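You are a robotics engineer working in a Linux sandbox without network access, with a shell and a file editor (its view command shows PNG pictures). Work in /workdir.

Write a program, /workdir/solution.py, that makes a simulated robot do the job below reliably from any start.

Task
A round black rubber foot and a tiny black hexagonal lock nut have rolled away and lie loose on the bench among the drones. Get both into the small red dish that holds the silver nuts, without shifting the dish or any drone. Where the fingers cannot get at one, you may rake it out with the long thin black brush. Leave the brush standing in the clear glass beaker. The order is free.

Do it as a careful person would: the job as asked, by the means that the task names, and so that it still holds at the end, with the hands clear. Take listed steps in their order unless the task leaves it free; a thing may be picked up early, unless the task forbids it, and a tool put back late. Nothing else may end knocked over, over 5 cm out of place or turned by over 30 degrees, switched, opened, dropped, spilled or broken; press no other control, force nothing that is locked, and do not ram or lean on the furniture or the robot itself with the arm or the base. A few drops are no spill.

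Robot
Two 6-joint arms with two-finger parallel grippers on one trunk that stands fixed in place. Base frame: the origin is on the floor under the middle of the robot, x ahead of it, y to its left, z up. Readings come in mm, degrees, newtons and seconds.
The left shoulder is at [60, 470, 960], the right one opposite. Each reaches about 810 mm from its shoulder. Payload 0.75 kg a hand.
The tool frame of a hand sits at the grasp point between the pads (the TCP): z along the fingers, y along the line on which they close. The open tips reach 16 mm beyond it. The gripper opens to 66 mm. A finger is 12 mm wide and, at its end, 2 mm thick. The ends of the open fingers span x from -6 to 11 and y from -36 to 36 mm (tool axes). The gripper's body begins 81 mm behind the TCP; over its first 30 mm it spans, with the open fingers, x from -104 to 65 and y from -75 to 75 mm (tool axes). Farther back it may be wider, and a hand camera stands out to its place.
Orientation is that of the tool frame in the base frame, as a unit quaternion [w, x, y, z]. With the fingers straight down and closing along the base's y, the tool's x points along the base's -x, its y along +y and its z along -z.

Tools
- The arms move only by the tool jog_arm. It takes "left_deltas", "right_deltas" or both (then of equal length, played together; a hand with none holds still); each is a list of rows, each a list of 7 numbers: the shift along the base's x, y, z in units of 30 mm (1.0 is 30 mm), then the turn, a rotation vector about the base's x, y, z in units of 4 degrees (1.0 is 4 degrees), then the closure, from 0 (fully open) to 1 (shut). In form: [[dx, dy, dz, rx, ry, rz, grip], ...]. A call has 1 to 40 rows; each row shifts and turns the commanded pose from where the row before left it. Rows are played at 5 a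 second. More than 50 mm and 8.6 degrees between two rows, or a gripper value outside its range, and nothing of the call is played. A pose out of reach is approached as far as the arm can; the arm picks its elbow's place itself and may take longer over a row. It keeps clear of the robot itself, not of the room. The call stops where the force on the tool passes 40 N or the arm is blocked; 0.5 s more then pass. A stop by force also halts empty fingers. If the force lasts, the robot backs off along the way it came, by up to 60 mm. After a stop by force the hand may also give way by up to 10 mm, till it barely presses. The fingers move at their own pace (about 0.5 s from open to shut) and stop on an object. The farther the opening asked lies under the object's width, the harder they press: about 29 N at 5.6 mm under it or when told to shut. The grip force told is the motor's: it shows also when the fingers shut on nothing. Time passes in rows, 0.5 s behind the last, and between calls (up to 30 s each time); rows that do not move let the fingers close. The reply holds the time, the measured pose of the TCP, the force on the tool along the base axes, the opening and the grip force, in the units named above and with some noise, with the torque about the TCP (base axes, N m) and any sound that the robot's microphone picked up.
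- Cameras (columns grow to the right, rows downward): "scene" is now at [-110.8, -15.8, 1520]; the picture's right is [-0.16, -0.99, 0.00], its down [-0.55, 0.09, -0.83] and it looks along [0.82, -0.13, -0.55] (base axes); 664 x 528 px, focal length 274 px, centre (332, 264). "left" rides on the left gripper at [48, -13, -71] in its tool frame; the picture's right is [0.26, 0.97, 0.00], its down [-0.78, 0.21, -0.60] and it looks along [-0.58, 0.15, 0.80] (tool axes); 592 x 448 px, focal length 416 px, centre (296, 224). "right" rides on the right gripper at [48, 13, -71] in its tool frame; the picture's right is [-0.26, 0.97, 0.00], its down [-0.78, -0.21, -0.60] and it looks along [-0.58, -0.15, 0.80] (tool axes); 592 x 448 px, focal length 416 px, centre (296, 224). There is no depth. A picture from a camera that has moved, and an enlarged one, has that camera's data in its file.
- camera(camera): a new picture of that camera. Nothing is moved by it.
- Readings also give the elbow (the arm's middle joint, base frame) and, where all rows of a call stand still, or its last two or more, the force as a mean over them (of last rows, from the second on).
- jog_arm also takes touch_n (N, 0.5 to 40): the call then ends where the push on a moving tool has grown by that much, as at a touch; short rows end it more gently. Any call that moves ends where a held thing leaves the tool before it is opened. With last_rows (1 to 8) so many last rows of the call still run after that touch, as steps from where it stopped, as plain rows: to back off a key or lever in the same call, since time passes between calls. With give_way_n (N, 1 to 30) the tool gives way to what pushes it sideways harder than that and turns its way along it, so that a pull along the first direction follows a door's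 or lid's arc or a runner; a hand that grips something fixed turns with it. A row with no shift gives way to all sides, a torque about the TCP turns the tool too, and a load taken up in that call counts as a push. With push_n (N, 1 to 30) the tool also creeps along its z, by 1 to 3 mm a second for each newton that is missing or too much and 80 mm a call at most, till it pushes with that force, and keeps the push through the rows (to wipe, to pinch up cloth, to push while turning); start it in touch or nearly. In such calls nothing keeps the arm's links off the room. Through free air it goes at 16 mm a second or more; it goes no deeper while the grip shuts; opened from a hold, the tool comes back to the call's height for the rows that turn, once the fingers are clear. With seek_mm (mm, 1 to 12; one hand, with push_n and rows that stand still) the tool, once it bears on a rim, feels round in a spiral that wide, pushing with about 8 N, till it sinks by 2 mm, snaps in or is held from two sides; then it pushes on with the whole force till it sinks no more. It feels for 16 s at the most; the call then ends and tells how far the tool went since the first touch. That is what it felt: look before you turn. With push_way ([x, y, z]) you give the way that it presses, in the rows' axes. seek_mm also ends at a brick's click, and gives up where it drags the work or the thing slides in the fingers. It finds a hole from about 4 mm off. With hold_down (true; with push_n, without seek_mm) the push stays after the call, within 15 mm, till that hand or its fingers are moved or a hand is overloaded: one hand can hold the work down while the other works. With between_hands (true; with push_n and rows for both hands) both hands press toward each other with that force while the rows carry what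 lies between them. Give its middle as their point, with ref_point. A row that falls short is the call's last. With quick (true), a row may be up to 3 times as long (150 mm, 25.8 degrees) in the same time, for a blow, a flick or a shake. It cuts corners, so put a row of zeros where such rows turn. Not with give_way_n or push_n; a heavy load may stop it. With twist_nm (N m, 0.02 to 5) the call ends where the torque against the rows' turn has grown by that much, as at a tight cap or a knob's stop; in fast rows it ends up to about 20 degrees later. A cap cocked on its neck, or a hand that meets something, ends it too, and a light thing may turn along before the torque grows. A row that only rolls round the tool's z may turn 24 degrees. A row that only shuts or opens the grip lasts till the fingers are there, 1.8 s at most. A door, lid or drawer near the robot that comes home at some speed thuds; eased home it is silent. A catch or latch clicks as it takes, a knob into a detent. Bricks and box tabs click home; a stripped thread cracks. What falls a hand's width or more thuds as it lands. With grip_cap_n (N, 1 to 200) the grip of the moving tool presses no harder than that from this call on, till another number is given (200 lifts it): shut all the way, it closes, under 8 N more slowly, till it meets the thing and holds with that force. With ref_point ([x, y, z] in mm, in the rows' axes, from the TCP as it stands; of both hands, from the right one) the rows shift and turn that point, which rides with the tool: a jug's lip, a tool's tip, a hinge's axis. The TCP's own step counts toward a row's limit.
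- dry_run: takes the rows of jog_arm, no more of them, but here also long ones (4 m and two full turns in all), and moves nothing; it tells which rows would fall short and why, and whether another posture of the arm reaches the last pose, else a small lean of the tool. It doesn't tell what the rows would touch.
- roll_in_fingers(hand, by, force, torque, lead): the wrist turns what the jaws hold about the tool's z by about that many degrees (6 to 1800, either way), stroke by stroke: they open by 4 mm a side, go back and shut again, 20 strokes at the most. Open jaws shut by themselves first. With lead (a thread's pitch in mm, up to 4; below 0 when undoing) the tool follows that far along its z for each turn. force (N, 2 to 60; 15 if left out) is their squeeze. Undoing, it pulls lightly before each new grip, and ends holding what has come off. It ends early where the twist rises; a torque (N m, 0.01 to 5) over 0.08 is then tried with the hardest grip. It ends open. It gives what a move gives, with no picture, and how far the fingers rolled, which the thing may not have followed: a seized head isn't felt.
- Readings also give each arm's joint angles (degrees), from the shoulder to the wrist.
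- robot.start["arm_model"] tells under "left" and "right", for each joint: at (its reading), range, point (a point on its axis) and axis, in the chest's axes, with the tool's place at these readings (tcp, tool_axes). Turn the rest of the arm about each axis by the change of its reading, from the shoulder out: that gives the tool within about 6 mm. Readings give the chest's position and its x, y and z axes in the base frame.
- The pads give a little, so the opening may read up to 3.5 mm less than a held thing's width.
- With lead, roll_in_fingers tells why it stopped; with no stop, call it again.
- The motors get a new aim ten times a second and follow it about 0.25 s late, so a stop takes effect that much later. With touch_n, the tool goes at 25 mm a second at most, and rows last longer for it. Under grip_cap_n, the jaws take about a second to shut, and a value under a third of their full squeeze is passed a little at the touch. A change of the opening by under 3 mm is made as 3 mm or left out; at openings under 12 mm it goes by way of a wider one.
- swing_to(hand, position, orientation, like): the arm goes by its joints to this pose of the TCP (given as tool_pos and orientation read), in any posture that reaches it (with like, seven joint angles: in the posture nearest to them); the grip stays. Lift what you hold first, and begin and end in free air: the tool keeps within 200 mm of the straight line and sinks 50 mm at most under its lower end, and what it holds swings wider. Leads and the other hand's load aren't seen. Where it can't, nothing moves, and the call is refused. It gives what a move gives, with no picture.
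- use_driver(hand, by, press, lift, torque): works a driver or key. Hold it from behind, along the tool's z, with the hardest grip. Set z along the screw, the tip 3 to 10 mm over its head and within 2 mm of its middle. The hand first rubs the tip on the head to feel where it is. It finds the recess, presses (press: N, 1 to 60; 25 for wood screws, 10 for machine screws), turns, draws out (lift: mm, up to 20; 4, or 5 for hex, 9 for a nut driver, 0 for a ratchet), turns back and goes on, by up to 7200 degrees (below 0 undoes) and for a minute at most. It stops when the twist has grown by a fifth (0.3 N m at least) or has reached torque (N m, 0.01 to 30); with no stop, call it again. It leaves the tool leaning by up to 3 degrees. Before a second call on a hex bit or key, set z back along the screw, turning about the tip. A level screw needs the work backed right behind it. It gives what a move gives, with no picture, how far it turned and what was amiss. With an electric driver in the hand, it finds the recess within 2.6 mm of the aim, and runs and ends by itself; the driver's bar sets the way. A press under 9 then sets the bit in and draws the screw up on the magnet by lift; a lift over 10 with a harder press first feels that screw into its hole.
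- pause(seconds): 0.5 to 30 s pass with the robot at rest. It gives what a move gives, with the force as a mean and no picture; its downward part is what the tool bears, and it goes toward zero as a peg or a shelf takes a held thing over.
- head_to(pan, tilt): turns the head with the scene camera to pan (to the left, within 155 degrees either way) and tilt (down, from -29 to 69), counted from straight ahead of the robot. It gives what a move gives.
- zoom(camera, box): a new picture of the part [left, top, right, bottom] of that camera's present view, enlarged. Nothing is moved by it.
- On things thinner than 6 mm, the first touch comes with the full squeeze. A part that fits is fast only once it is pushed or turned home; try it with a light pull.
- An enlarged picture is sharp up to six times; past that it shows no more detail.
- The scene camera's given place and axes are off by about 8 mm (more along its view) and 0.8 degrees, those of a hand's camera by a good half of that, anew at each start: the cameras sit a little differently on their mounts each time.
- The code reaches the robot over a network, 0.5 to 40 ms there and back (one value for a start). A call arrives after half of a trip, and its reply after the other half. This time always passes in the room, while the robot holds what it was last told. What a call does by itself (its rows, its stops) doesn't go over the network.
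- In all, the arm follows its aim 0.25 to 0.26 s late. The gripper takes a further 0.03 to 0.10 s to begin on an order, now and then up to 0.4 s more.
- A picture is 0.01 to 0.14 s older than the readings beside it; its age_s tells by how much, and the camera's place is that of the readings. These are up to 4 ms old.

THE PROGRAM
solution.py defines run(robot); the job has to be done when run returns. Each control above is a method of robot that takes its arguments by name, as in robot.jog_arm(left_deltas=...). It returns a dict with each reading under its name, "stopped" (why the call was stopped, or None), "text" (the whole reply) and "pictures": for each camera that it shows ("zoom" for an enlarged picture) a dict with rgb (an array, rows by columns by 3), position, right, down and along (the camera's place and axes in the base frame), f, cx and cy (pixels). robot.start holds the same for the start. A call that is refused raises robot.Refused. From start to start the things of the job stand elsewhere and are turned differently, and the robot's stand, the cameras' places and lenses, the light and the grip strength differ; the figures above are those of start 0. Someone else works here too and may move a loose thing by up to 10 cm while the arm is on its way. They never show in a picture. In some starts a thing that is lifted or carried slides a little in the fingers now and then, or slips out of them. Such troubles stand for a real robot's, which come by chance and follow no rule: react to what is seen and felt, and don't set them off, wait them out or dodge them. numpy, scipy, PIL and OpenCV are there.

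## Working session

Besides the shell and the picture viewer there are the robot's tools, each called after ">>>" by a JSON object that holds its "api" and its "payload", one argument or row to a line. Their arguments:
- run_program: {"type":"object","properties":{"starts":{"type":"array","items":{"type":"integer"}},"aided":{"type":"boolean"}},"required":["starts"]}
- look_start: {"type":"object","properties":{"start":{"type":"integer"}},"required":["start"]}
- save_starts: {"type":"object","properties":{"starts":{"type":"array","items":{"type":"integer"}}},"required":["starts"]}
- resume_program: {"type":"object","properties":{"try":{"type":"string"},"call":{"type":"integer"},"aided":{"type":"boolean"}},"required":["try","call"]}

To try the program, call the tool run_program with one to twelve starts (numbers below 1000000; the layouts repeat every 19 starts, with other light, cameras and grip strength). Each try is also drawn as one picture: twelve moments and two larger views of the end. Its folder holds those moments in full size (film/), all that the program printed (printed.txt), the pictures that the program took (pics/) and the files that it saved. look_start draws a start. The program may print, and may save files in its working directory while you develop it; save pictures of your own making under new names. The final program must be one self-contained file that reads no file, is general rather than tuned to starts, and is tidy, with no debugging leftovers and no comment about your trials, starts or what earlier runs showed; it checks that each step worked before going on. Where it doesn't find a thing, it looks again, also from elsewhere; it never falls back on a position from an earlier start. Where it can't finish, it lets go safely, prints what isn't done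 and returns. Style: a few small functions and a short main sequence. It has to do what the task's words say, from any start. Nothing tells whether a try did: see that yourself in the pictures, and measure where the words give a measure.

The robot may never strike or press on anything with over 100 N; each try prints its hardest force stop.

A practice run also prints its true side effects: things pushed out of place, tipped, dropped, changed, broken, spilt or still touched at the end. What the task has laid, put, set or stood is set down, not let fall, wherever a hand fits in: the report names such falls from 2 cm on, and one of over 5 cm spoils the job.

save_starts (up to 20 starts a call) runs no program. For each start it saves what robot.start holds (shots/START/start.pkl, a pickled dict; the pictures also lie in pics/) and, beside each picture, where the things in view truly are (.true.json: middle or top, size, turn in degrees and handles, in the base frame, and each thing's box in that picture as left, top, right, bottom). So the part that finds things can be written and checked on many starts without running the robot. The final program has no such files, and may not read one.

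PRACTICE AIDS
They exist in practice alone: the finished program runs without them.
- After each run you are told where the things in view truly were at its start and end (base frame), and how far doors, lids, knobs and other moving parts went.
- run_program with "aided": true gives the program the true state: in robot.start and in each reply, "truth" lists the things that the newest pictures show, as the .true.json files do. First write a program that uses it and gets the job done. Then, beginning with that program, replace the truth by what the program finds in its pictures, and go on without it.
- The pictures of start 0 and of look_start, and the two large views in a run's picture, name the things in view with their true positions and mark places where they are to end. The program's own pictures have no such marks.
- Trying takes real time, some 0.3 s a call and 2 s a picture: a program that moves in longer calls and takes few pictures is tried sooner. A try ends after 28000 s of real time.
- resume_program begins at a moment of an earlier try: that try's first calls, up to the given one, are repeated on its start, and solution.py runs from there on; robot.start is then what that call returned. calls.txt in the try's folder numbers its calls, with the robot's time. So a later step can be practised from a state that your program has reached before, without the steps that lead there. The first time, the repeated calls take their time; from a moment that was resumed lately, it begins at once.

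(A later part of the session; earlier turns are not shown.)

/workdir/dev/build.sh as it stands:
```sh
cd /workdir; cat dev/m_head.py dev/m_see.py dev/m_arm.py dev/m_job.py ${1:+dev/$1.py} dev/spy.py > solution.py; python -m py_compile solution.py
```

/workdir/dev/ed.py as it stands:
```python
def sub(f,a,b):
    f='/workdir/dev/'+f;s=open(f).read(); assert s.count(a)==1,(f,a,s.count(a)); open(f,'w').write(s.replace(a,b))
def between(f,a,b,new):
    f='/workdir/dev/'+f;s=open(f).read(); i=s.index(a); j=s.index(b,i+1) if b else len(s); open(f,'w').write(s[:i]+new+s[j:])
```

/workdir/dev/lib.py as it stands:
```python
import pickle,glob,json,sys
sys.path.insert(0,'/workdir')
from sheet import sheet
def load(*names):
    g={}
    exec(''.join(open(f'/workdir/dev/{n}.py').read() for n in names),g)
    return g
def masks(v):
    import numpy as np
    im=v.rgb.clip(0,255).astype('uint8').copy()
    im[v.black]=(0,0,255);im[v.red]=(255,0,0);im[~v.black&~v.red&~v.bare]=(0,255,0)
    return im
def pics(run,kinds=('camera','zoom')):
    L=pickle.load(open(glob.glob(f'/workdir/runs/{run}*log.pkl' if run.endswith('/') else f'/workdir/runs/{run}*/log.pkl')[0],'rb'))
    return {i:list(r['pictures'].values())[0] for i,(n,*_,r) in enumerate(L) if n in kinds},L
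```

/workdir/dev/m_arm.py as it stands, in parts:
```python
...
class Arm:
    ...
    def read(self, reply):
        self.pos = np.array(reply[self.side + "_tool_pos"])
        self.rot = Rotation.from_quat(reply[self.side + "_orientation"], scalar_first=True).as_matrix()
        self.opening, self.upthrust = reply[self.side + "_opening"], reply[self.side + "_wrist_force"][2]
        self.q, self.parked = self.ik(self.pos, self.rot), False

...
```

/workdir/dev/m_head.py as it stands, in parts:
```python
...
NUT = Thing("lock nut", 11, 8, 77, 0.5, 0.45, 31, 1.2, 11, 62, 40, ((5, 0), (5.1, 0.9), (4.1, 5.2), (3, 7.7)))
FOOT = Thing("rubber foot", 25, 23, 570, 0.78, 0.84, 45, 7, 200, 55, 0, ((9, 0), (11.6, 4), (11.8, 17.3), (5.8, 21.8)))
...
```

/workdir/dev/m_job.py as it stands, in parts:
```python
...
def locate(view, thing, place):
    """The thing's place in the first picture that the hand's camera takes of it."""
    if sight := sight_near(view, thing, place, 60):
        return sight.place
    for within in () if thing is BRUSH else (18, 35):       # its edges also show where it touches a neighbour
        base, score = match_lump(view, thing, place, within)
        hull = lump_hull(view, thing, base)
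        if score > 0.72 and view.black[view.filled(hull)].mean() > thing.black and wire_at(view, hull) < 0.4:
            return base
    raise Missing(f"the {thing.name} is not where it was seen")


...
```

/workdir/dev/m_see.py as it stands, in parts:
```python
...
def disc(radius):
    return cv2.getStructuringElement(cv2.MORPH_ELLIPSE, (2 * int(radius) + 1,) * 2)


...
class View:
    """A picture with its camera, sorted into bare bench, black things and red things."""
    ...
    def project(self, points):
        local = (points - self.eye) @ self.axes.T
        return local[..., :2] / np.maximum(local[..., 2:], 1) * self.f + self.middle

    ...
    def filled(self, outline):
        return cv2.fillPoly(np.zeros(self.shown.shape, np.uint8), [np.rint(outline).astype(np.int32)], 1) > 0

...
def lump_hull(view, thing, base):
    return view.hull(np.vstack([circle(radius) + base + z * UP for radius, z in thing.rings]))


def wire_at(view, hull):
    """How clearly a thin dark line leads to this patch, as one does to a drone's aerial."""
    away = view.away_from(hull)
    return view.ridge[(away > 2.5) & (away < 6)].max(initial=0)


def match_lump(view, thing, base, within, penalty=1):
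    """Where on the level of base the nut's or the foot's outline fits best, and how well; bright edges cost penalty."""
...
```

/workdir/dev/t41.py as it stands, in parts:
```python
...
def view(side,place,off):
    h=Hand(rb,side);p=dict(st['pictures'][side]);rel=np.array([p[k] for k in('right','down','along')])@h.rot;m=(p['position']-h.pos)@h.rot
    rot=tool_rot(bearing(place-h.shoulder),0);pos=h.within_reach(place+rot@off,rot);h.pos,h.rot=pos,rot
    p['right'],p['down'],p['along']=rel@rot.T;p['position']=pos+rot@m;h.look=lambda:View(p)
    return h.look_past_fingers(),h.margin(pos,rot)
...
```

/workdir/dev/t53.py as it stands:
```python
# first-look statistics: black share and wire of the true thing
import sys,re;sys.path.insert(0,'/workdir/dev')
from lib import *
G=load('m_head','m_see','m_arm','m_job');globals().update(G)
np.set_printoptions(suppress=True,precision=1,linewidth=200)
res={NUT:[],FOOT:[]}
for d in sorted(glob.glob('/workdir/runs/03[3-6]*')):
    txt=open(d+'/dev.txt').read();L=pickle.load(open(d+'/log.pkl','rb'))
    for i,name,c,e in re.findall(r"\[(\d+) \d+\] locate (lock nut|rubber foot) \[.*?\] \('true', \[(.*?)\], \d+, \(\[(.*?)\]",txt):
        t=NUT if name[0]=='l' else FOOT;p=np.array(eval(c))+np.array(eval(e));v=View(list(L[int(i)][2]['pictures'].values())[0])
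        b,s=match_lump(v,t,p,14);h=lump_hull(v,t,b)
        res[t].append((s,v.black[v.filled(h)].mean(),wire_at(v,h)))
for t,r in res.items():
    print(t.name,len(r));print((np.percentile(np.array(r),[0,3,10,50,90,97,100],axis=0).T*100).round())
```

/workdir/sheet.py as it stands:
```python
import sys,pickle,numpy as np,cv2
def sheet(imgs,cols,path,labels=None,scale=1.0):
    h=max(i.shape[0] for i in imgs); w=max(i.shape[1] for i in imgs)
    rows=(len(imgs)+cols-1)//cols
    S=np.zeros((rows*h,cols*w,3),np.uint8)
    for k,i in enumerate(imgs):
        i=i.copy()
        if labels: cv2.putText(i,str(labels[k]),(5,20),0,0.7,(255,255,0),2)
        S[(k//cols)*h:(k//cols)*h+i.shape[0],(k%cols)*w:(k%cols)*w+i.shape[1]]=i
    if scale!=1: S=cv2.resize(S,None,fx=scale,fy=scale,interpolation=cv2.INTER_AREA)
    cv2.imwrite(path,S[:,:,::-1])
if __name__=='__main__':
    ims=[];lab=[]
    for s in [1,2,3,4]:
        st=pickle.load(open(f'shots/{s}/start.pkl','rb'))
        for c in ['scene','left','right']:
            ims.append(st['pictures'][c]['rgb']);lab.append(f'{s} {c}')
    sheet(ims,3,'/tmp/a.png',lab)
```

```bash
cd /workdir; grep -v mount runs/038_start70/dev.txt | cut -c1-180
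```

```text
[6 135] contents s(1,18) s(-1,-17) s(-21,12) s(-25,-14) s(21,-16) s(27,16)
[6 135] bench scene beaker [493. 390. 995.] dish (([445.2,  32.9]), 322) sights [[[350.0, -215.0]], [[317.0, -108.0]], [[327.0, 193.0]]] placed []
[11 135] contents l(-11,-10) s(1,18) s(-22,12) s(21,-16) s(-1,-17) s(-25,-14) s(27,16)
[11 135] bench scene beaker [493. 391. 995.] dish (([445.2,  32.9]), 320) sights [[], [], [[327.0, 193.0]]] placed ['l']
[11 135] plan rubber foot 24.5 right tilt 25 swing -10 elbow 121
Trouble: the rubber foot is not where it was seen
[22 146] contents l(-11,-10) s(1,18) s(21,-16) s(-21,12) s(-1,-17) s(-25,-14) s(27,16)
[22 146] bench scene beaker [493. 391. 995.] dish (([445.2,  32.9]), 320) sights [[], [], [[327.0, 193.0]]] placed ['l']
[25 151] contents l(-11,-7) s(1,18) s(28,16) s(-1,-18) s(-24,-15) s(22,-16) s(-21,12)
[25 151] bench right beaker [493. 391. 995.] dish (([445.2,  32.9]), 320) sights [[], [], [[327.0, 193.0]]] placed ['l']
[28 153] contents l(-13,-8) s(1,18) s(-1,-18) s(22,-16) s(-22,11) s(28,16) s(-25,-15)
[28 153] bench right beaker [493. 391. 995.] dish (([445.2,  32.9]), 320) sights [[], [], [[327.0, 193.0]]] placed ['l']
[31 156] contents l(-14,-7) s(22,-17) s(-1,-18) s(28,16) s(1,17) s(-21,12) s(-25,-16)
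[31 156] bench right beaker [493. 391. 995.] dish (([445.2,  32.9]), 320) sights [[], [], [[327.0, 193.0]]] placed ['l']
[33 160] bench right beaker [493. 391. 995.] dish (([445.2,  32.9]), 320) sights [[], [], [[327.0, 193.0]]] placed ['l']
[35 162] bench right beaker [493. 391. 995.] dish (([445.2,  32.9]), 320) sights [[], [], [[327.0, 193.0]]] placed ['l']
[37 165] bench right beaker [493. 391. 995.] dish (([445.2,  32.9]), 320) sights [[], [], [[327.0, 193.0]]] placed ['l']
[39 168] bench right beaker [493. 391. 995.] dish (([445.2,  32.9]), 320) sights [[], [], [[327.0, 193.0]]] placed ['l']
[41 171] bench right beaker [493. 391. 995.] dish (([445.2,  32.9]), 320) sights [[], [], [[327.0, 193.0]]] placed ['l']
[43 174] bench right beaker [493. 391. 995.] dish (([445.2,  32.9]), 320) sights [[], [], [[327.0, 193.0]]] placed ['l']
[48 181] contents l(-12,-14) l(-19,-14) s(28,17) s(1,19) s(21,-16) s(-21,12) s(1,-18)
[48 181] bench left beaker [493. 391. 995.] dish (([445.2,  32.9]), 320) sights [[], [], [[327.0, 193.0]]] placed ['l']
[51 184] contents l(-12,-13) l(-18,-14) s(21,-15) s(28,17) s(-22,13) s(1,19) s(1,-19) s(-27,-14)
[51 184] bench left beaker [493. 391. 995.] dish (([445.2,  32.9]), 320) sights [[], [[603.0, -313.0]], [[327.0, 193.0]]] placed ['l']
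[53 189] plan rubber foot 28.1 right tilt 25 swing 20 elbow 79
Trouble: the rubber foot is not where it was seen
[64 200] contents l(-12,-10) s(1,18) s(-1,-17) s(-21,12) s(21,-16) s(-25,-14) s(27,16)
[64 200] bench scene beaker [493. 391. 995.] dish (([445.2,  32.9]), 322) sights [[], [], [[327.0, 193.0]]] placed ['l']
[67 205] contents l(-12,-8) s(-21,12) s(-1,-17) s(22,-16) s(28,16) s(1,18) s(-25,-15)
[67 205] bench right beaker [493. 391. 995.] dish (([445.2,  32.9]), 322) sights [[], [], [[327.0, 193.0]]] placed ['l']
[70 207] contents l(-13,-9) s(-2,-18) s(28,16) s(21,-17) s(-22,11) s(1,17) s(-25,-16)
[70 207] bench right beaker [493. 391. 995.] dish (([445.2,  32.9]), 322) sights [[], [], [[327.0, 193.0]]] placed ['l']
[73 210] contents l(-12,-7) s(-1,-19) s(22,-17) s(1,17) s(-22,10) s(28,16) s(-25,-17)
[73 210] bench right beaker [493. 391. 995.] dish (([445.2,  32.9]), 322) sights [[], [], [[327.0, 193.0]]] placed ['l']
[75 214] bench right beaker [493. 391. 995.] dish (([445.2,  32.9]), 322) sights [[], [], [[327.0, 193.0]]] placed ['l']
[77 216] bench right beaker [493. 391. 995.] dish (([445.2,  32.9]), 322) sights [[], [], [[327.0, 193.0]]] placed ['l']
[79 219] bench right beaker [493. 391. 995.] dish (([445.2,  32.9]), 322) sights [[], [], [[327.0, 193.0]]] placed ['l']
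[81 222] bench right beaker [493. 391. 995.] dish (([445.2,  32.9]), 322) sights [[], [], [[327.0, 193.0]]] placed ['l']
[83 224] bench right beaker [493. 391. 995.] dish (([445.2,  32.9]), 322) sights [[], [], [[327.0, 193.0]]] placed ['l']
[85 227] bench right beaker [493. 391. 995.] dish (([445.2,  32.9]), 322) sights [[], [], [[327.0, 193.0]]] placed ['l']
[90 234] contents l(-15,-15) s(-1,-17) s(1,19) s(21,-16) s(27,17) s(-21,12) s(-25,-14) s(-16,-8)
[90 234] bench left beaker [493. 391. 995.] dish (([445.2,  32.9]), 322) sights [[], [], [[327.0, 193.0]]] placed ['l']
[93 237] contents l(-13,-13) l(-11,-8) s(22,-15) s(28,17) s(1,19) s(-22,13) s(-25,-14) s(-1,-17)
[93 237] bench left beaker [493. 391. 995.] dish (([445.2,  32.9]), 322) sights [[], [], [[327.0, 193.0]]] placed ['l']
[96 241] contents l(-16,-13) s(21,-15) s(-22,13) s(0,20) s(27,18) s(-1,-17) s(-25,-14)
[96 241] bench left beaker [493. 391. 995.] dish (([445.2,  32.9]), 322) sights [[], [], [[327.0, 193.0], [320.0, 197.0]]] placed ['l']
[98 244] bench left beaker [493. 391. 995.] dish (([445.2,  32.9]), 322) sights [[], [], [[327.0, 193.0], [320.0, 197.0]]] placed ['l']
[100 247] bench left beaker [493. 391. 995.] dish (([445.2,  32.9]), 322) sights [[], [], [[327.0, 193.0], [320.0, 197.0]]] placed ['l']
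[102 249] bench left beaker [493. 391. 995.] dish (([445.2,  32.9]), 322) sights [[], [], [[327.0, 193.0], [320.0, 197.0]]] placed ['l']
[105 252] contents l(-15,-15) s(-1,-17) s(28,17) s(1,19) s(21,-16) s(-21,12) s(-25,-14) s(-15,-8)
[105 252] bench left beaker [493. 391. 995.] dish (([445.2,  32.9]), 322) sights [[], [], [[327.0, 193.0], [320.0, 197.0]]] placed ['l']
[107 255] bench left beaker [493. 391. 995.] dish (([445.2,  32.9]), 322) sights [[], [], [[327.0, 193.0], [320.0, 197.0]]] placed ['l']
[109 258] bench left beaker [493. 391. 995.] dish (([445.2,  32.9]), 322) sights [[], [], [[327.0, 193.0], [320.0, 197.0]]] placed ['l']
Trouble: the rubber foot or its goal is nowhere in sight
[116 262] contents l(-11,-10) s(1,18) s(-22,12) s(-1,-17) s(21,-16) s(-25,-14) s(27,16)
[116 262] bench scene beaker [493. 391. 995.] dish (([445.1,  32.9]), 320) sights [[], [], [[327.0, 193.0]]] placed ['l']
[116 262] plan brush 1.0 left tilt 30 swing -45 elbow 122 inward -30
[119 268] locate brush [ 3.6 -2.3  0. ] ('true', [347.0, 152.0, 906.0], 90, ([-16.2,  38.7,  -6. ]))
[119 268] track [0. 0. 0.] 0.4
[121 271] track [11.7 -1.4  0. ] 1.0
[127 278] touch 906.2 [-1.1, 2.0, 5.9] 
[133 285] centred 906.2 [ 1.  -1.5 -0. ]
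[135 289] lifted brush 5.8 base [22.8 -0.   7.3] shift [13.5  3.4  6.2]
[138 297] end [ 492.7  393.  1019.1] expected [ 492.5  393.1 1018.9] ('brush-beaker', ([-13., -19., 160.]), [1025.0, 1190.0], 'tilt', 87, 'beaker', [512.0, 404.0, 947.0], 0)
[151 311] touch 1009.8 [-1.9, -3.0, 0.2] ('brush-beaker', ([-15., -25.,  39.]), [903.0, 1068.0], 'tilt', 87, 'beaker', [512.0, 404.0, 947.0], 0)
[152 313] letting go brush 5.8 ('brush-beaker', ([  5., -33.,  39.]), [905.0, 1068.0], 'tilt', 87, 'beaker', [512.0, 403.0, 948.0], 1)
[154 316] released ('brush-beaker', ([ 11., -22.,  24.]), [894.0, 1048.0], 'tilt', 59, 'beaker', [512.0, 404.0, 947.0], 0)
[162 324] contents l(-11,-10) s(1,18) s(21,-16) s(-22,12) s(-1,-17) s(-25,-14) s(27,16)
[162 324] bench scene beaker [493. 391. 995.] dish (([445.2,  32.9]), 320) sights [[], [], []] placed ['l', 'b']
[162 324] plan rubber foot 29.5 right tilt 25 swing -10 elbow 121
Trouble: the rubber foot is not where it was seen
[173 335] contents l(-11,-10) s(1,18) s(21,-16) s(-21,12) s(-1,-17) s(-25,-14) s(27,16)
[173 335] bench scene beaker [493. 391. 995.] dish (([445.2,  32.9]), 322) sights [[], [], []] placed ['l', 'b']
[176 339] contents l(-13,-8) s(-22,12) s(27,16) s(0,18) s(-2,-18) s(20,-16) s(-25,-14)
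[176 339] bench right beaker [493. 391. 995.] dish (([445.2,  32.9]), 322) sights [[], [], []] placed ['l', 'b']
[179 342] contents l(-12,-9) s(28,16) s(1,18) s(-1,-18) s(21,-16) s(-22,11) s(-25,-15)
[179 342] bench right beaker [493. 391. 995.] dish (([445.2,  32.9]), 322) sights [[], [], []] placed ['l', 'b']
[181 346] bench right beaker [493. 391. 995.] dish (([445.2,  32.9]), 322) sights [[], [], []] placed ['l', 'b']
[183 348] bench right beaker [493. 391. 995.] dish (([445.2,  32.9]), 322) sights [[], [], []] placed ['l', 'b']
[185 351] bench right beaker [493. 391. 995.] dish (([445.2,  32.9]), 322) sights [[], [], []] placed ['l', 'b']
[187 354] bench right beaker [493. 391. 995.] dish (([445.2,  32.9]), 322) sights [[], [], []] placed ['l', 'b']
[189 357] bench right beaker [493. 391. 995.] dish (([445.2,  32.9]), 322) sights [[], [], []] placed ['l', 'b']
[191 360] bench right beaker [493. 391. 995.] dish (([445.2,  32.9]), 322) sights [[], [], []] placed ['l', 'b']
[193 363] bench right beaker [493. 391. 995.] dish (([445.2,  32.9]), 322) sights [[], [], []] placed ['l', 'b']
[198 370] contents l(-12,-14) l(-18,-14) s(27,17) s(1,19) s(-21,12) s(21,-16) s(0,-17) s(-25,-14)
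[198 370] bench left beaker [493. 391. 995.] dish (([445.2,  32.9]), 322) sights [[], [], []] placed ['l', 'b']
[201 373] contents l(-12,-13) l(-18,-14) l(-11,-8) s(21,-15) s(-22,13) s(28,17) s(0,19) s(1,-19) s(-26,-14)
[201 373] bench left beaker [493. 391. 995.] dish (([445.2,  32.9]), 322) sights [[], [[602.0, -312.0]], []] placed ['l', 'b']
[203 379] plan rubber foot 29.0 right tilt 25 swing 60 elbow 63
Trouble: the rubber foot is not where it was seen
[214 391] contents l(-11,-10) s(1,18) s(21,-16) s(-1,-17) s(-21,12) s(-25,-14) s(27,16)
[214 391] bench scene beaker [493. 391. 995.] dish (([445.2,  32.9]), 322) sights [[], [], []] placed ['l', 'b']
[217 396] contents l(-12,-8) s(22,-16) s(28,16) s(-21,12) s(1,18) s(-1,-17) s(-24,-14)
[217 396] bench right beaker [493. 391. 995.] dish (([445.2,  32.9]), 322) sights [[], [], []] placed ['l', 'b']
[220 398] contents l(-13,-9) s(1,18) s(28,16) s(-1,-18) s(-22,11) s(21,-17) s(-25,-15)
[220 398] bench right beaker [493. 391. 995.] dish (([445.2,  32.9]), 322) sights [[], [], []] placed ['l', 'b']
[223 402] contents l(-12,-6) s(28,16) s(-1,-18) s(1,17) s(-21,12) s(22,-17) s(-25,-16)
[223 402] bench right beaker [493. 391. 995.] dish (([445.2,  32.9]), 322) sights [[], [], []] placed ['l', 'b']
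[225 405] bench right beaker [493. 391. 995.] dish (([445.2,  32.9]), 322) sights [[], [], []] placed ['l', 'b']
[227 408] bench right beaker [493. 391. 995.] dish (([445.2,  32.9]), 322) sights [[], [], []] placed ['l', 'b']
[229 410] bench right beaker [493. 391. 995.] dish (([445.2,  32.9]), 322) sights [[], [], []] placed ['l', 'b']
[231 413] bench right beaker [493. 391. 995.] dish (([445.2,  32.9]), 322) sights [[], [], []] placed ['l', 'b']
[233 416] bench right beaker [493. 391. 995.] dish (([445.2,  32.9]), 322) sights [[], [], []] placed ['l', 'b']
[235 419] bench right beaker [493. 391. 995.] dish (([445.2,  32.9]), 322) sights [[], [], []] placed ['l', 'b']
[240 426] contents l(-15,-15) s(28,17) s(1,19) s(-1,-17) s(-21,12) s(21,-16) s(-25,-14) s(-15,-8)
[240 426] bench left beaker [493. 391. 995.] dish (([445.2,  32.9]), 322) sights [[], [], []] placed ['l', 'b']
[243 429] contents l(-13,-13) l(-11,-8) s(-22,13) s(28,17) s(21,-16) s(1,19) s(-25,-14) s(-1,-17)
[243 429] bench left beaker [493. 391. 995.] dish (([445.2,  32.9]), 322) sights [[], [], []] placed ['l', 'b']
[245 432] bench left beaker [493. 391. 995.] dish (([445.2,  32.9]), 322) sights [[], [], []] placed ['l', 'b']
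[247 435] bench left beaker [493. 391. 995.] dish (([445.2,  32.9]), 322) sights [[], [], []] placed ['l', 'b']
[249 438] bench left beaker [493. 391. 995.] dish (([445.2,  32.9]), 322) sights [[], [], []] placed ['l', 'b']
[251 441] bench left beaker [493. 391. 995.] dish (([445.2,  32.9]), 322) sights [[], [], [[602.0, 410.0]]] placed ['l', 'b']
[254 443] contents l(-12,-14) l(-20,-13) s(28,17) s(1,19) s(21,-16) s(-22,13) s(1,-17)
[254 443] bench left beaker [493. 391. 995.] dish (([445.2,  32.9]), 322) sights [[], [], [[602.0, 410.0]]] placed ['l', 'b']
[256 446] bench left beaker [493. 391. 995.] dish (([445.2,  32.9]), 322) sights [[], [], [[602.0, 410.0]]] placed ['l', 'b']
[258 449] bench left beaker [493. 391. 995.] dish (([445.2,  32.9]), 322) sights [[], [], [[602.0, 410.0]]] placed ['l', 'b']
Trouble: the rubber foot or its goal is nowhere in sight
[265 454] contents l(-11,-10) s(1,18) s(-21,12) s(21,-16) s(-1,-17) s(-25,-14) s(26,16)
[265 454] bench scene beaker [493. 391. 995.] dish (([445.1,  32.9]), 322) sights [[], [], []] placed ['l', 'b']
Not done: rubber foot
```

```bash
cd /workdir/dev; cat > t56.py <<'E'
import sys,re;sys.path.insert(0,'/workdir/dev')
from lib import *
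G=load('m_head','m_see','m_arm','m_job');globals().update(G)
np.set_printoptions(suppress=True,precision=1,linewidth=200)
P,L=pics('038_start70/');ims=[]
for i in 14,56:
    v=View(P[i]);im=P[i]['rgb'].copy()
    for w in 18,35:
        b,s=match_lump(v,FOOT,np.array([356.9,-196.1,900.]) if i==14 else np.array([603,-313,900.]),w);h=lump_hull(v,FOOT,b);print(i,b,'%.2f black %.2f wire %.2f'%(s,v.black[v.filled(h)].mean(),wire_at(v,h)))
        cv2.polylines(im,[h.round().astype(np.int32)],True,(255,0,0),1)
    ims.append(im)
sheet(ims,2,'/tmp/a.png',[14,56],1.5)
E
python t56.py
```

```text
14 [ 363.4 -206.6  900. ] 0.69 black 0.90 wire 0.08
14 [ 363.4 -206.6  900. ] 0.69 black 0.90 wire 0.08
56 [ 591.5 -304.   900. ] 0.48 black 0.83 wire 0.63
56 [ 591.5 -304.   900. ] 0.48 black 0.83 wire 0.63
```

View /tmp/a.png

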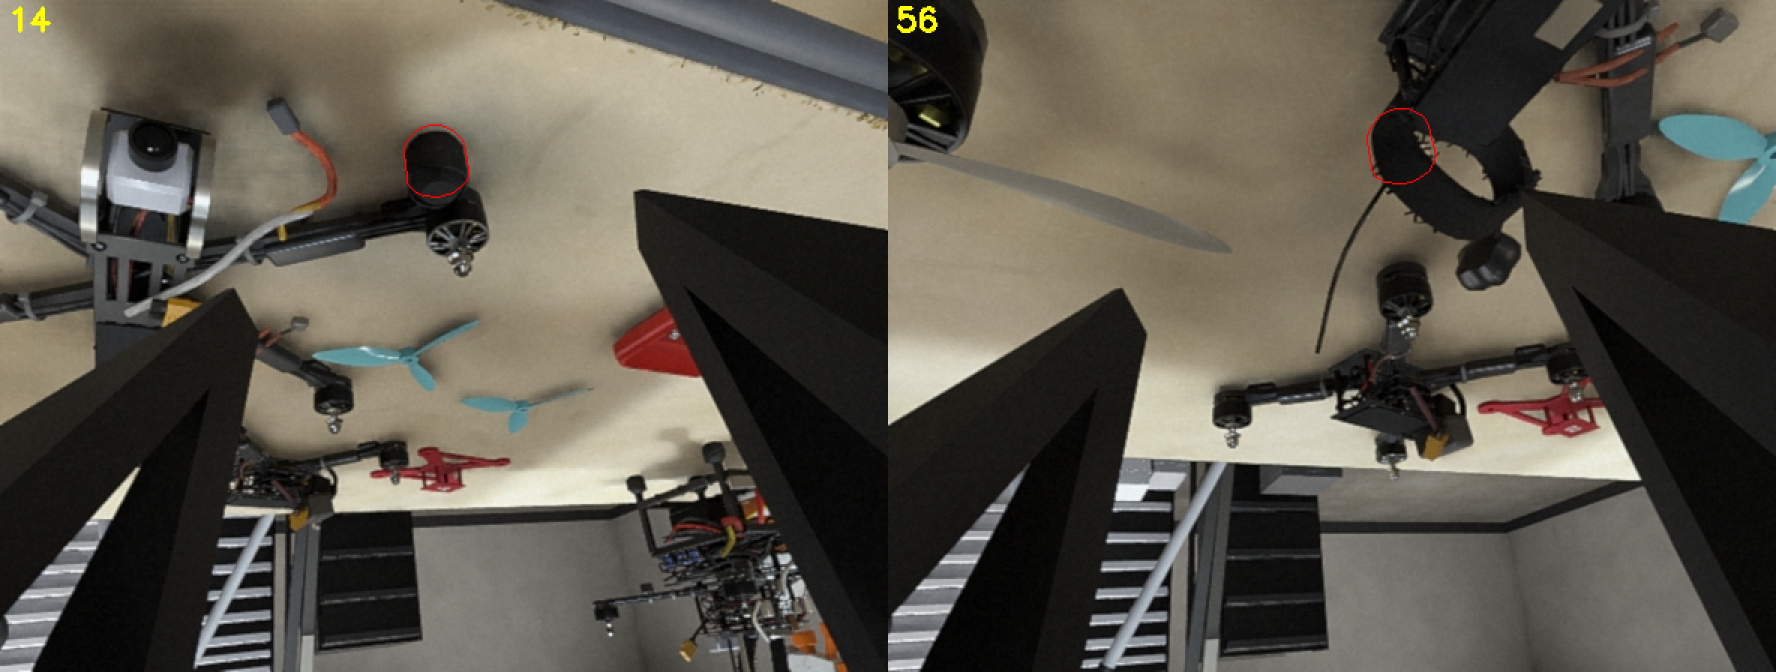

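```bash
cd /workdir/dev; cat > t57.py <<'E'
import sys,re;sys.path.insert(0,'/workdir/dev')
from lib import *
G=load('m_head','m_see','m_arm','m_job');globals().update(G)
np.set_printoptions(suppress=True,precision=0,linewidth=200)
def score_map(view,thing,base,within):
    keep={}
    es=G['edge_scores']
    def spy(*a):
        r=es(*a);keep.setdefault('s',[]).append(r);keep['p']=a[2];return r
    G['edge_scores']=spy;G['match_lump'](view,thing,base,within);G['edge_scores']=es
    return keep['p'],np.max(keep['s'],axis=0)
tiles=[];names=[]
for d in sorted(glob.glob('/workdir/runs/03[5-6]*'))[::2]:
    txt=open(d+'/dev.txt').read();L=pickle.load(open(d+'/log.pkl','rb'))
    for i,name,c,e in re.findall(r"\[(\d+) \d+\] locate (lock nut) \[.*?\] \('true', \[(.*?)\], \d+, \(\[(.*?)\]",txt)[:1]:
        p=np.array(eval(c))+np.array(eval(e));v=View(list(L[int(i)][2]['pictures'].values())[0])
        for thing in NUT,FOOT:
          for off in ([30,30,0],[30,-40,0]):
            P,S=score_map(v,thing,p+off,35)
            pk=(S==cv2.dilate(S,disc(10)))&(S>0.52)
            for b,s in zip(P[pk],S[pk]):
                h=lump_hull(v,thing,b);f=v.filled(h)
                if not f.any() or np.linalg.norm(b-p)<8: continue
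                bl=v.black[f].mean();w=wire_at(v,h)
                if bl>thing.black and w<0.4:
                    print(d[-11:],thing.name,(b-p)[:2],'score %.2f black %.2f wire %.2f'%(s,bl,w),flush=True)
                    im=v.rgb.clip(0,255).astype('uint8');cv2.polylines(im,[h.round().astype(np.int32)],True,(255,0,0),1)
                    u=v.project(b).astype(int);im=cv2.copyMakeBorder(im,60,60,60,60,0)[u[1]:u[1]+120,u[0]:u[0]+120]
                    tiles.append(cv2.resize(im,(160,160)));names.append('%s%.2f %.2f'%(thing.name[0],s,bl))
sheet(tiles[:50],10,'/tmp/a.png',names,1)
E
time python t57.py
```

```text
035_start62 lock nut [ 28. -74.] score 0.72 black 1.00 wire 0.06
035_start69 lock nut [ 17. -75.] score 0.55 black 0.90 wire 0.15
035_start71 lock nut [48. 50.] score 0.52 black 0.75 wire 0.31
035_start73 lock nut [36. 56.] score 0.61 black 0.82 wire 0.30
035_start75 lock nut [30. 47.] score 0.53 black 0.95 wire 0.36
035_start77 lock nut [33. 26.] score 0.59 black 0.99 wire 0.38
035_start77 lock nut [ 11. -74.] score 0.65 black 0.87 wire 0.18
035_start77 lock nut [ 36. -69.] score 0.53 black 0.80 wire 0.17
035_start77 rubber foot [34. 32.] score 0.58 black 0.84 wire 0.32
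036_start79 lock nut [46. 46.] score 0.72 black 1.00 wire 0.34
036_start79 lock nut [44. 54.] score 0.63 black 0.82 wire 0.34
036_start81 lock nut [38. 47.] score 0.53 black 0.83 wire 0.33
036_start83 lock nut [ 46. -72.] score 0.53 black 0.59 wire 0.15
036_start85 lock nut [48. 12.] score 0.59 black 1.00 wire 0.31
036_start85 lock nut [39. 24.] score 0.53 black 0.84 wire 0.33
036_start85 lock nut [35. 32.] score 0.58 black 0.95 wire 0.28
036_start85 lock nut [ 22. -72.] score 0.66 black 0.92 wire 0.11
036_start87 lock nut [28. 30.] score 0.58 black 0.75 wire 0.37
036_start87 lock nut [26. 42.] score 0.54 black 0.93 wire 0.38
036_start87 lock nut [ 49. -68.] score 0.55 black 0.86 wire 0.18
real	0m29.490s
user	0m24.828s
sys	0m4.420s
```

View /tmp/a.png

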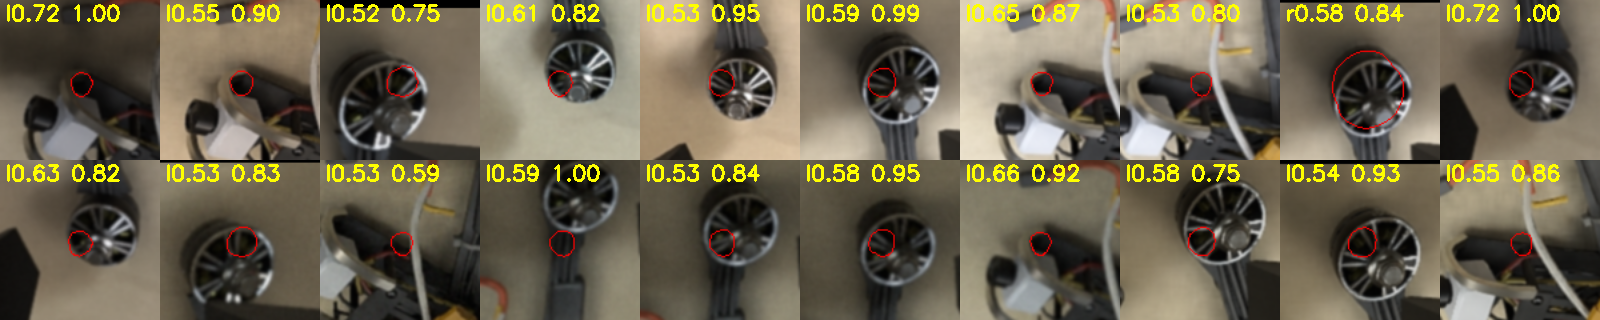

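```bash
cd /workdir/dev; sed -i "s/'score %.2f black %.2f wire %.2f'%(s,bl,w)/'score %.2f black %.2f wire %.2f bare %.2f'%(s,bl,w,v.bare[(v.away_from(h)>2.5)\&(v.away_from(h)<6)].mean())/" t57.py; python t57.py | awk '{print $2,$(NF-6),$NF}' | tr '\n' ';'; sed -i 's/wire_at(v,h)))/wire_at(v,h),v.bare[(v.away_from(h)>2.5)\&(v.away_from(h)<6)].mean()))/' t53.py; python t53.py;  sed -i "s/print(i,b,/print(v.bare[(v.away_from(h)>2.5)\&(v.away_from(h)<6)].mean(),i,b,/" t56.py; python t56.py
```

```text
lock 0.72 0.17;lock 0.55 0.74;lock 0.52 0.56;lock 0.61 0.62;lock 0.53 0.50;lock 0.59 0.18;lock 0.65 0.71;lock 0.53 0.52;rubber 0.58 0.68;lock 0.72 0.47;lock 0.63 0.56;lock 0.53 0.48;lock 0.53 0.54;lock 0.59 0.45;lock 0.53 0.28;lock 0.58 0.22;lock 0.66 0.70;lock 0.58 0.55;lock 0.54 0.19;lock 0.55 0.49;lock nut 57
[[ 69.  69.  72.  78.  84.  85.  87.]
 [ 60.  61.  66.  78.  94.  97.  99.]
 [  1.   1.   1.   2.   3.   4.   4.]
 [100. 100. 100. 100. 100. 100. 100.]]
rubber foot 51
[[ 88.  89.  92.  96.  98.  98.  98.]
 [ 89.  90.  92.  98. 100. 100. 100.]
 [  1.   1.   2.   3.   8.  16.  20.]
 [ 88.  95.  98. 100. 100. 100. 100.]]
0.6875993640699523 14 [ 363.4 -206.6  900. ] 0.69 black 0.90 wire 0.08
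0.6875993640699523 14 [ 363.4 -206.6  900. ] 0.69 black 0.90 wire 0.08
0.5660102115244348 56 [ 591.5 -304.   900. ] 0.48 black 0.83 wire 0.63
0.5660102115244348 56 [ 591.5 -304.   900. ] 0.48 black 0.83 wire 0.63
```

```bash
cd /workdir/dev; python - <<'E'
from ed import *
sub('m_job.py','if score > 0.72 and view.black[view.filled(hull)].mean() > thing.black and wire_at(view, hull) < 0.4:','if score - wire_at(view, hull) > 0.55 and view.black[view.filled(hull)].mean() > thing.black:')
E
sh build.sh res
```

```text
(no output)
```

>>> {"api": "resume_program", "payload": {
  "try": "036_start70",
  "call": 100,
  "aided": true
}}

```text
start 70: the program ran to its end; ended at 255 s after 106 calls; force stops 0; side effects: none; picture: runs/039_start70/film.png
truly, at the start (base frame, mm): rubber foot middle [326.0, -104.0, 911.0], turned 49.0 degrees; nut dish middle [460.0, 38.0, 911.0], turned -8.0 degrees; flux brush middle [347.0, 152.0, 906.0], turned -90.0 degrees; lab beaker middle [512.0, 404.0, 947.0], turned -37.0 degrees; cargo drone tracking ball middle [362.0, -509.0, 1109.0], turned 178.0 degrees; cargo drone tracking ball middle [361.0, -493.0, 1076.0], turned 178.0 degrees; screw-on propeller middle [323.0, -425.0, 1000.0], turned -90.0 degrees; cargo drone motor middle [329.0, -436.0, 987.0], turned to -0.0 degrees (shut 0.0, open 360.0); propeller nut middle [362.0, -418.0, 938.0], turned -90.0 degrees; cargo drone middle [439.0, -578.0, 1000.0], turned 178.0 degrees; long-range drone motor middle [362.0, -418.0, 920.0], turned to 0.0 degrees (shut 0.0, open 360.0); screw-on propeller middle [535.0, -432.0, 1000.0], turned -90.0 degrees; screw-on propeller middle [310.0, -720.0, 1000.0], turned -90.0 degrees; cargo drone motor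 middle [541.0, -443.0, 987.0], turned to -0.0 degrees (shut 0.0, open 360.0); cargo drone tracking ball middle [567.0, -536.0, 1000.0], turned 178.0 degrees; propeller nut middle [552.0, -436.0, 938.0], turned -90.0 degrees
truly, at the end (base frame, mm): rubber foot middle [450.0, 44.0, 913.0], turned 104.0 degrees; nut dish middle [460.0, 38.0, 911.0], turned -8.0 degrees; lock nut middle [476.0, 46.0, 906.0], turned 54.0 degrees; flux brush middle [522.0, 379.0, 972.0], turned 126.0 degrees; lab beaker middle [511.0, 403.0, 947.0], turned -35.0 degrees; cargo drone tracking ball middle [362.0, -509.0, 1109.0], turned 178.0 degrees; cargo drone tracking ball middle [361.0, -493.0, 1076.0], turned 178.0 degrees; screw-on propeller middle [323.0, -425.0, 1000.0], turned -90.0 degrees; cargo drone motor middle [329.0, -436.0, 987.0], turned to -0.0 degrees (shut 0.0, open 360.0); propeller nut middle [362.0, -418.0, 938.0], turned -90.0 degrees; long-range drone motor middle [362.0, -418.0, 920.0], turned to 0.0 degrees (shut 0.0, open 360.0); cargo drone middle [439.0, -578.0, 1000.0], turned 178.0 degrees; screw-on propeller middle [535.0, -432.0, 1000.0], turned -90.0 degrees; screw-on propeller middle [310.0, -720.0, 1000.0], turned -90.0 degrees; cargo drone motor middle [541.0, -443.0, 987.0], turned to -0.0 degrees (shut 0.0, open 360.0); cargo drone tracking ball middle [567.0, -536.0, 1000.0], turned 178.0 degrees
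truly, parts that move: cargo drone motor turns from 0 (shut) to 360 (open) degrees: -0 at the start, -0 to -0 on the way, -0 at the end; long-range drone motor turns from 0 (shut) to 360 (open) degrees: 0 at the start, -0.2 to 0 on the way, 0 at the end; cargo drone motor turns from 0 (shut) to 360 (open) degrees: -0 at the start, -0 to -0 on the way, -0 at the end; long-range drone motor turns from 0 (shut) to 360 (open) degrees: -0.2 at the start, -0.2 to -0.2 on the way, -0.2 at the end; long-range drone motor turns from 0 (shut) to 360 (open) degrees: 0 at the start, 0 to 0 on the way, 0 at the end; cargo drone motor turns from 0 (shut) to 360 (open) degrees: -0 at the start, -0 to -0 on the way, -0 at the end; long-range drone motor turns from 0 (shut) to 360 (open) degrees: 0 at the start, 0 to 0 on the way, 0 at the end; scout drone motor turns from 0 (shut) to 360 (open) degrees: -0 at the start, -0 to -0 on the way, -0 at the end
```

```bash
cd /workdir; grep -vE "mount|bench (left|right)|contents" runs/039_start70/dev.txt | cut -c1-180 | head -50
```

```text
[6 135] bench scene beaker [493. 390. 995.] dish (([445.2,  32.9]), 322) sights [[[350.0, -215.0]], [[317.0, -108.0]], [[327.0, 193.0]]] placed []
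[11 135] bench scene beaker [493. 391. 995.] dish (([445.2,  32.9]), 320) sights [[], [], [[327.0, 193.0]]] placed ['l']
[11 135] plan rubber foot 24.5 right tilt 25 swing -10 elbow 121
[14 141] locate rubber foot [  1. -10.   0.] ('true', [366.0, -193.0, 911.0], 0, ([ -8.1, -13.3, -11. ]))
[14 141] track [2.5 1.  0. ] 73
[16 144] track [0. 2. 0.] 73
[28 157] touch 898.3 [-5.3, -5.1, 10.8] 
[29 157] track [-1.5  0.   0. ] 78
[35 164] track [2.5 1.5 0. ] 76
[35 164] centred 898.3 [1.4 0.2 0.9]
[38 170] lifted rubber foot 21.1 base [ 9.8  0.  19.9] shift [ 6.2 -4.7 -1.7]
[38 170] spot [11.  1.  0.] -4.0 right tilt 25 swing 5 elbow 53
[40 172] dish [ 9.5  1.6 -3.6] twist [-0.9  0.7 -2. ] seen 194 ('true', [460.0, 38.0, 911.0], 0, ([  0.8,  -8.2, -16.3]))
[42 174] dish [ 1.9 -2.6 -1.6] twist [-1.4  0.9 -1.9] seen 205 ('true', [460.0, 38.0, 911.0], 0, ([  1.7,  -7.6, -16.2]))
[48 181] letting go rubber foot 21.1 ('err', ([ 0.7, -5.4]), 'z', 904.0, 'tilt', 1, 'dish', [460.0, 38.0])
[50 184] left rubber foot ('err', ([-0.3, -5.5]), 'z', 902.0, 'tilt', 0, 'dish', [460.0, 38.0])
[58 191] bench scene beaker [493. 391. 995.] dish (([445.2,  32.9]), 322) sights [[], [], [[327.0, 193.0]]] placed ['l', 'r']
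[58 191] plan brush 1.0 left tilt 30 swing -45 elbow 122 inward -30
[61 197] locate brush [ 3.4 -1.7  0. ] ('true', [347.0, 152.0, 906.0], 90, ([-16.3,  39.2,  -6. ]))
[61 197] track [0. 0. 0.] 0.4
[63 200] track [12.1 -0.9  0. ] 0.8
[70 208] touch 905.7 [0.3, 3.5, 10.0] 
[76 214] centred 905.7 [-0.  -1.4  1.2]
[78 218] lifted brush 5.8 base [23.  -0.   6.4] shift [14.   3.9  5.7]
[81 226] end [ 492.   390.8 1018.8] expected [ 493.5  390.3 1020.4] ('brush-beaker', ([-12., -20., 159.]), [1024.0, 1189.0], 'tilt', 87, 'beaker', [512.0, 404.0, 947.0], 0)
[95 241] touch 1011.0 [0.1, -1.0, 3.1] ('brush-beaker', ([-13., -22.,  39.]), [903.0, 1068.0], 'tilt', 88, 'beaker', [512.0, 404.0, 947.0], 0)
[96 243] letting go brush 5.8 ('brush-beaker', ([  7., -30.,  37.]), [903.0, 1066.0], 'tilt', 87, 'beaker', [511.0, 403.0, 948.0], 0)
[98 247] released ('brush-beaker', ([ 11., -24.,  25.]), [895.0, 1049.0], 'tilt', 60, 'beaker', [511.0, 403.0, 947.0], 0)
[106 254] bench scene beaker [493. 390. 995.] dish (([445.2,  32.9]), 322) sights [[], [], []] placed ['l', 'r', 'b']
All done.
```

```bash
cd /workdir/dev; cat > t58.py <<'E'
import re,glob,numpy as np
np.set_printoptions(suppress=True,precision=0,linewidth=200)
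R=[]
for d in sorted(glob.glob('/workdir/runs/03[1-6]*')):
    t=open(d+'/dev.txt').read()
    pl=re.findall(r'plan brush \S+ (\w+).*inward (\S+)',t)
    m=re.findall(r"touch (\S+) .*brush-beaker', \(\[(.*?)\]\), \[(.*?)\].*'beaker', \[(.*?)\]",t)
    sb=re.findall(r"bench scene beaker \[(.*?)\]",t)
    if not m: continue
    o=np.array(eval(m[-1][1]));b=np.array(eval(m[-1][3]));a=np.arctan2(b[1],b[0]+100);c,s=np.cos(a),np.sin(a)
    e=np.array(sb[0].split(),float)[:2]-b[:2]
    r=[o[0]*c+o[1]*s,-o[0]*s+o[1]*c,e[0]*c+e[1]*s,int(d.split('start')[1])%19,float(pl[-1][1])-np.degrees(a)];R.append(r)
R=np.array(R);print('along,across,scene along err');print(np.percentile(R[:,:3],[0,5,25,50,75,95,100],axis=0).T)
print(np.percentile(np.hypot(R[:,0],R[:,1]),[0,50,75,90,95,100]));print(np.corrcoef(R.T)[:2].round(2)*100)
for k in range(19): print(k,R[R[:,3]==k][:,:2].tolist().__len__(),*R[R[:,3]==k][:,[0,1,4]])
E
python t58.py
```

```text
along,across,scene along err
[[-26. -21. -15. -12.  -6.   8.  12.]
 [-20. -14. -11.  -7.  -3.   7.   9.]
 [-33. -22. -10.   4.  14.  26.  38.]]
[ 4. 14. 19. 25. 27. 28.]
[[100.  79.  49. -19.  -2.]
 [ 79. 100.   2. -14. -16.]]
0 3 [-14. -11. -63.] [-16.  -9. -65.] [ -8. -10. -61.]
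1 3 [-15. -13. -61.] [-15. -13. -61.] [-24. -14. -62.]
2 5 [-12. -11. -65.] [-11. -10. -65.] [-12. -11. -65.] [  7.   0. -74.] [-12. -10. -64.]
3 3 [ -4.   7. -67.] [ -6.   7. -70.] [ -2.   6. -69.]
4 4 [  8.   7. -63.] [ 12.   8. -63.] [  9.   7. -64.] [  3.   5. -66.]
5 4 [ -4.  -1. -59.] [  4.  -3. -49.] [  6.  -1. -58.] [-15.  -3. -63.]
6 3 [-12.  -5. -69.] [-18.  -6. -68.] [-12. -10. -66.]
7 3 [-16.  -6. -61.] [-10.  -7. -59.] [-11.  -6. -62.]
8 3 [-20. -12. -52.] [-21. -14. -54.] [-16. -13. -52.]
9 3 [-20. -18. -62.] [-15. -20. -60.] [-16. -18. -60.]
10 3 [  8.   9. -65.] [  3.   7. -65.] [  7.   7. -65.]
11 3 [-10.  -4. -52.] [ -9.  -1. -62.] [-14.  -5. -52.]
12 3 [ -9.  -3. -67.] [-12.  -9. -56.] [ -7.  -9. -53.]
13 5 [-14. -10. -59.] [-21. -11. -63.] [-21. -12. -63.] [-26.  -9. -63.] [-25. -10. -63.]
14 3 [-12.  -8. -68.] [-10.  -4. -75.] [-11.  -1. -79.]
15 3 [ -8.  -2. -66.] [ -9.  -3. -67.] [ -6.  -5. -66.]
16 4 [-21. -12. -79.] [-20. -11. -78.] [-13. -13. -75.] [-18. -12. -75.]
17 3 [ -5.  -8. -63.] [ -1.  -8. -67.] [ -4.  -5. -68.]
18 3 [-12.  -6. -66.] [-14.  -6. -66.] [-10.  -8. -65.]
```

```bash
cd /workdir; sh dev/build.sh
```

```text
(no output)
```

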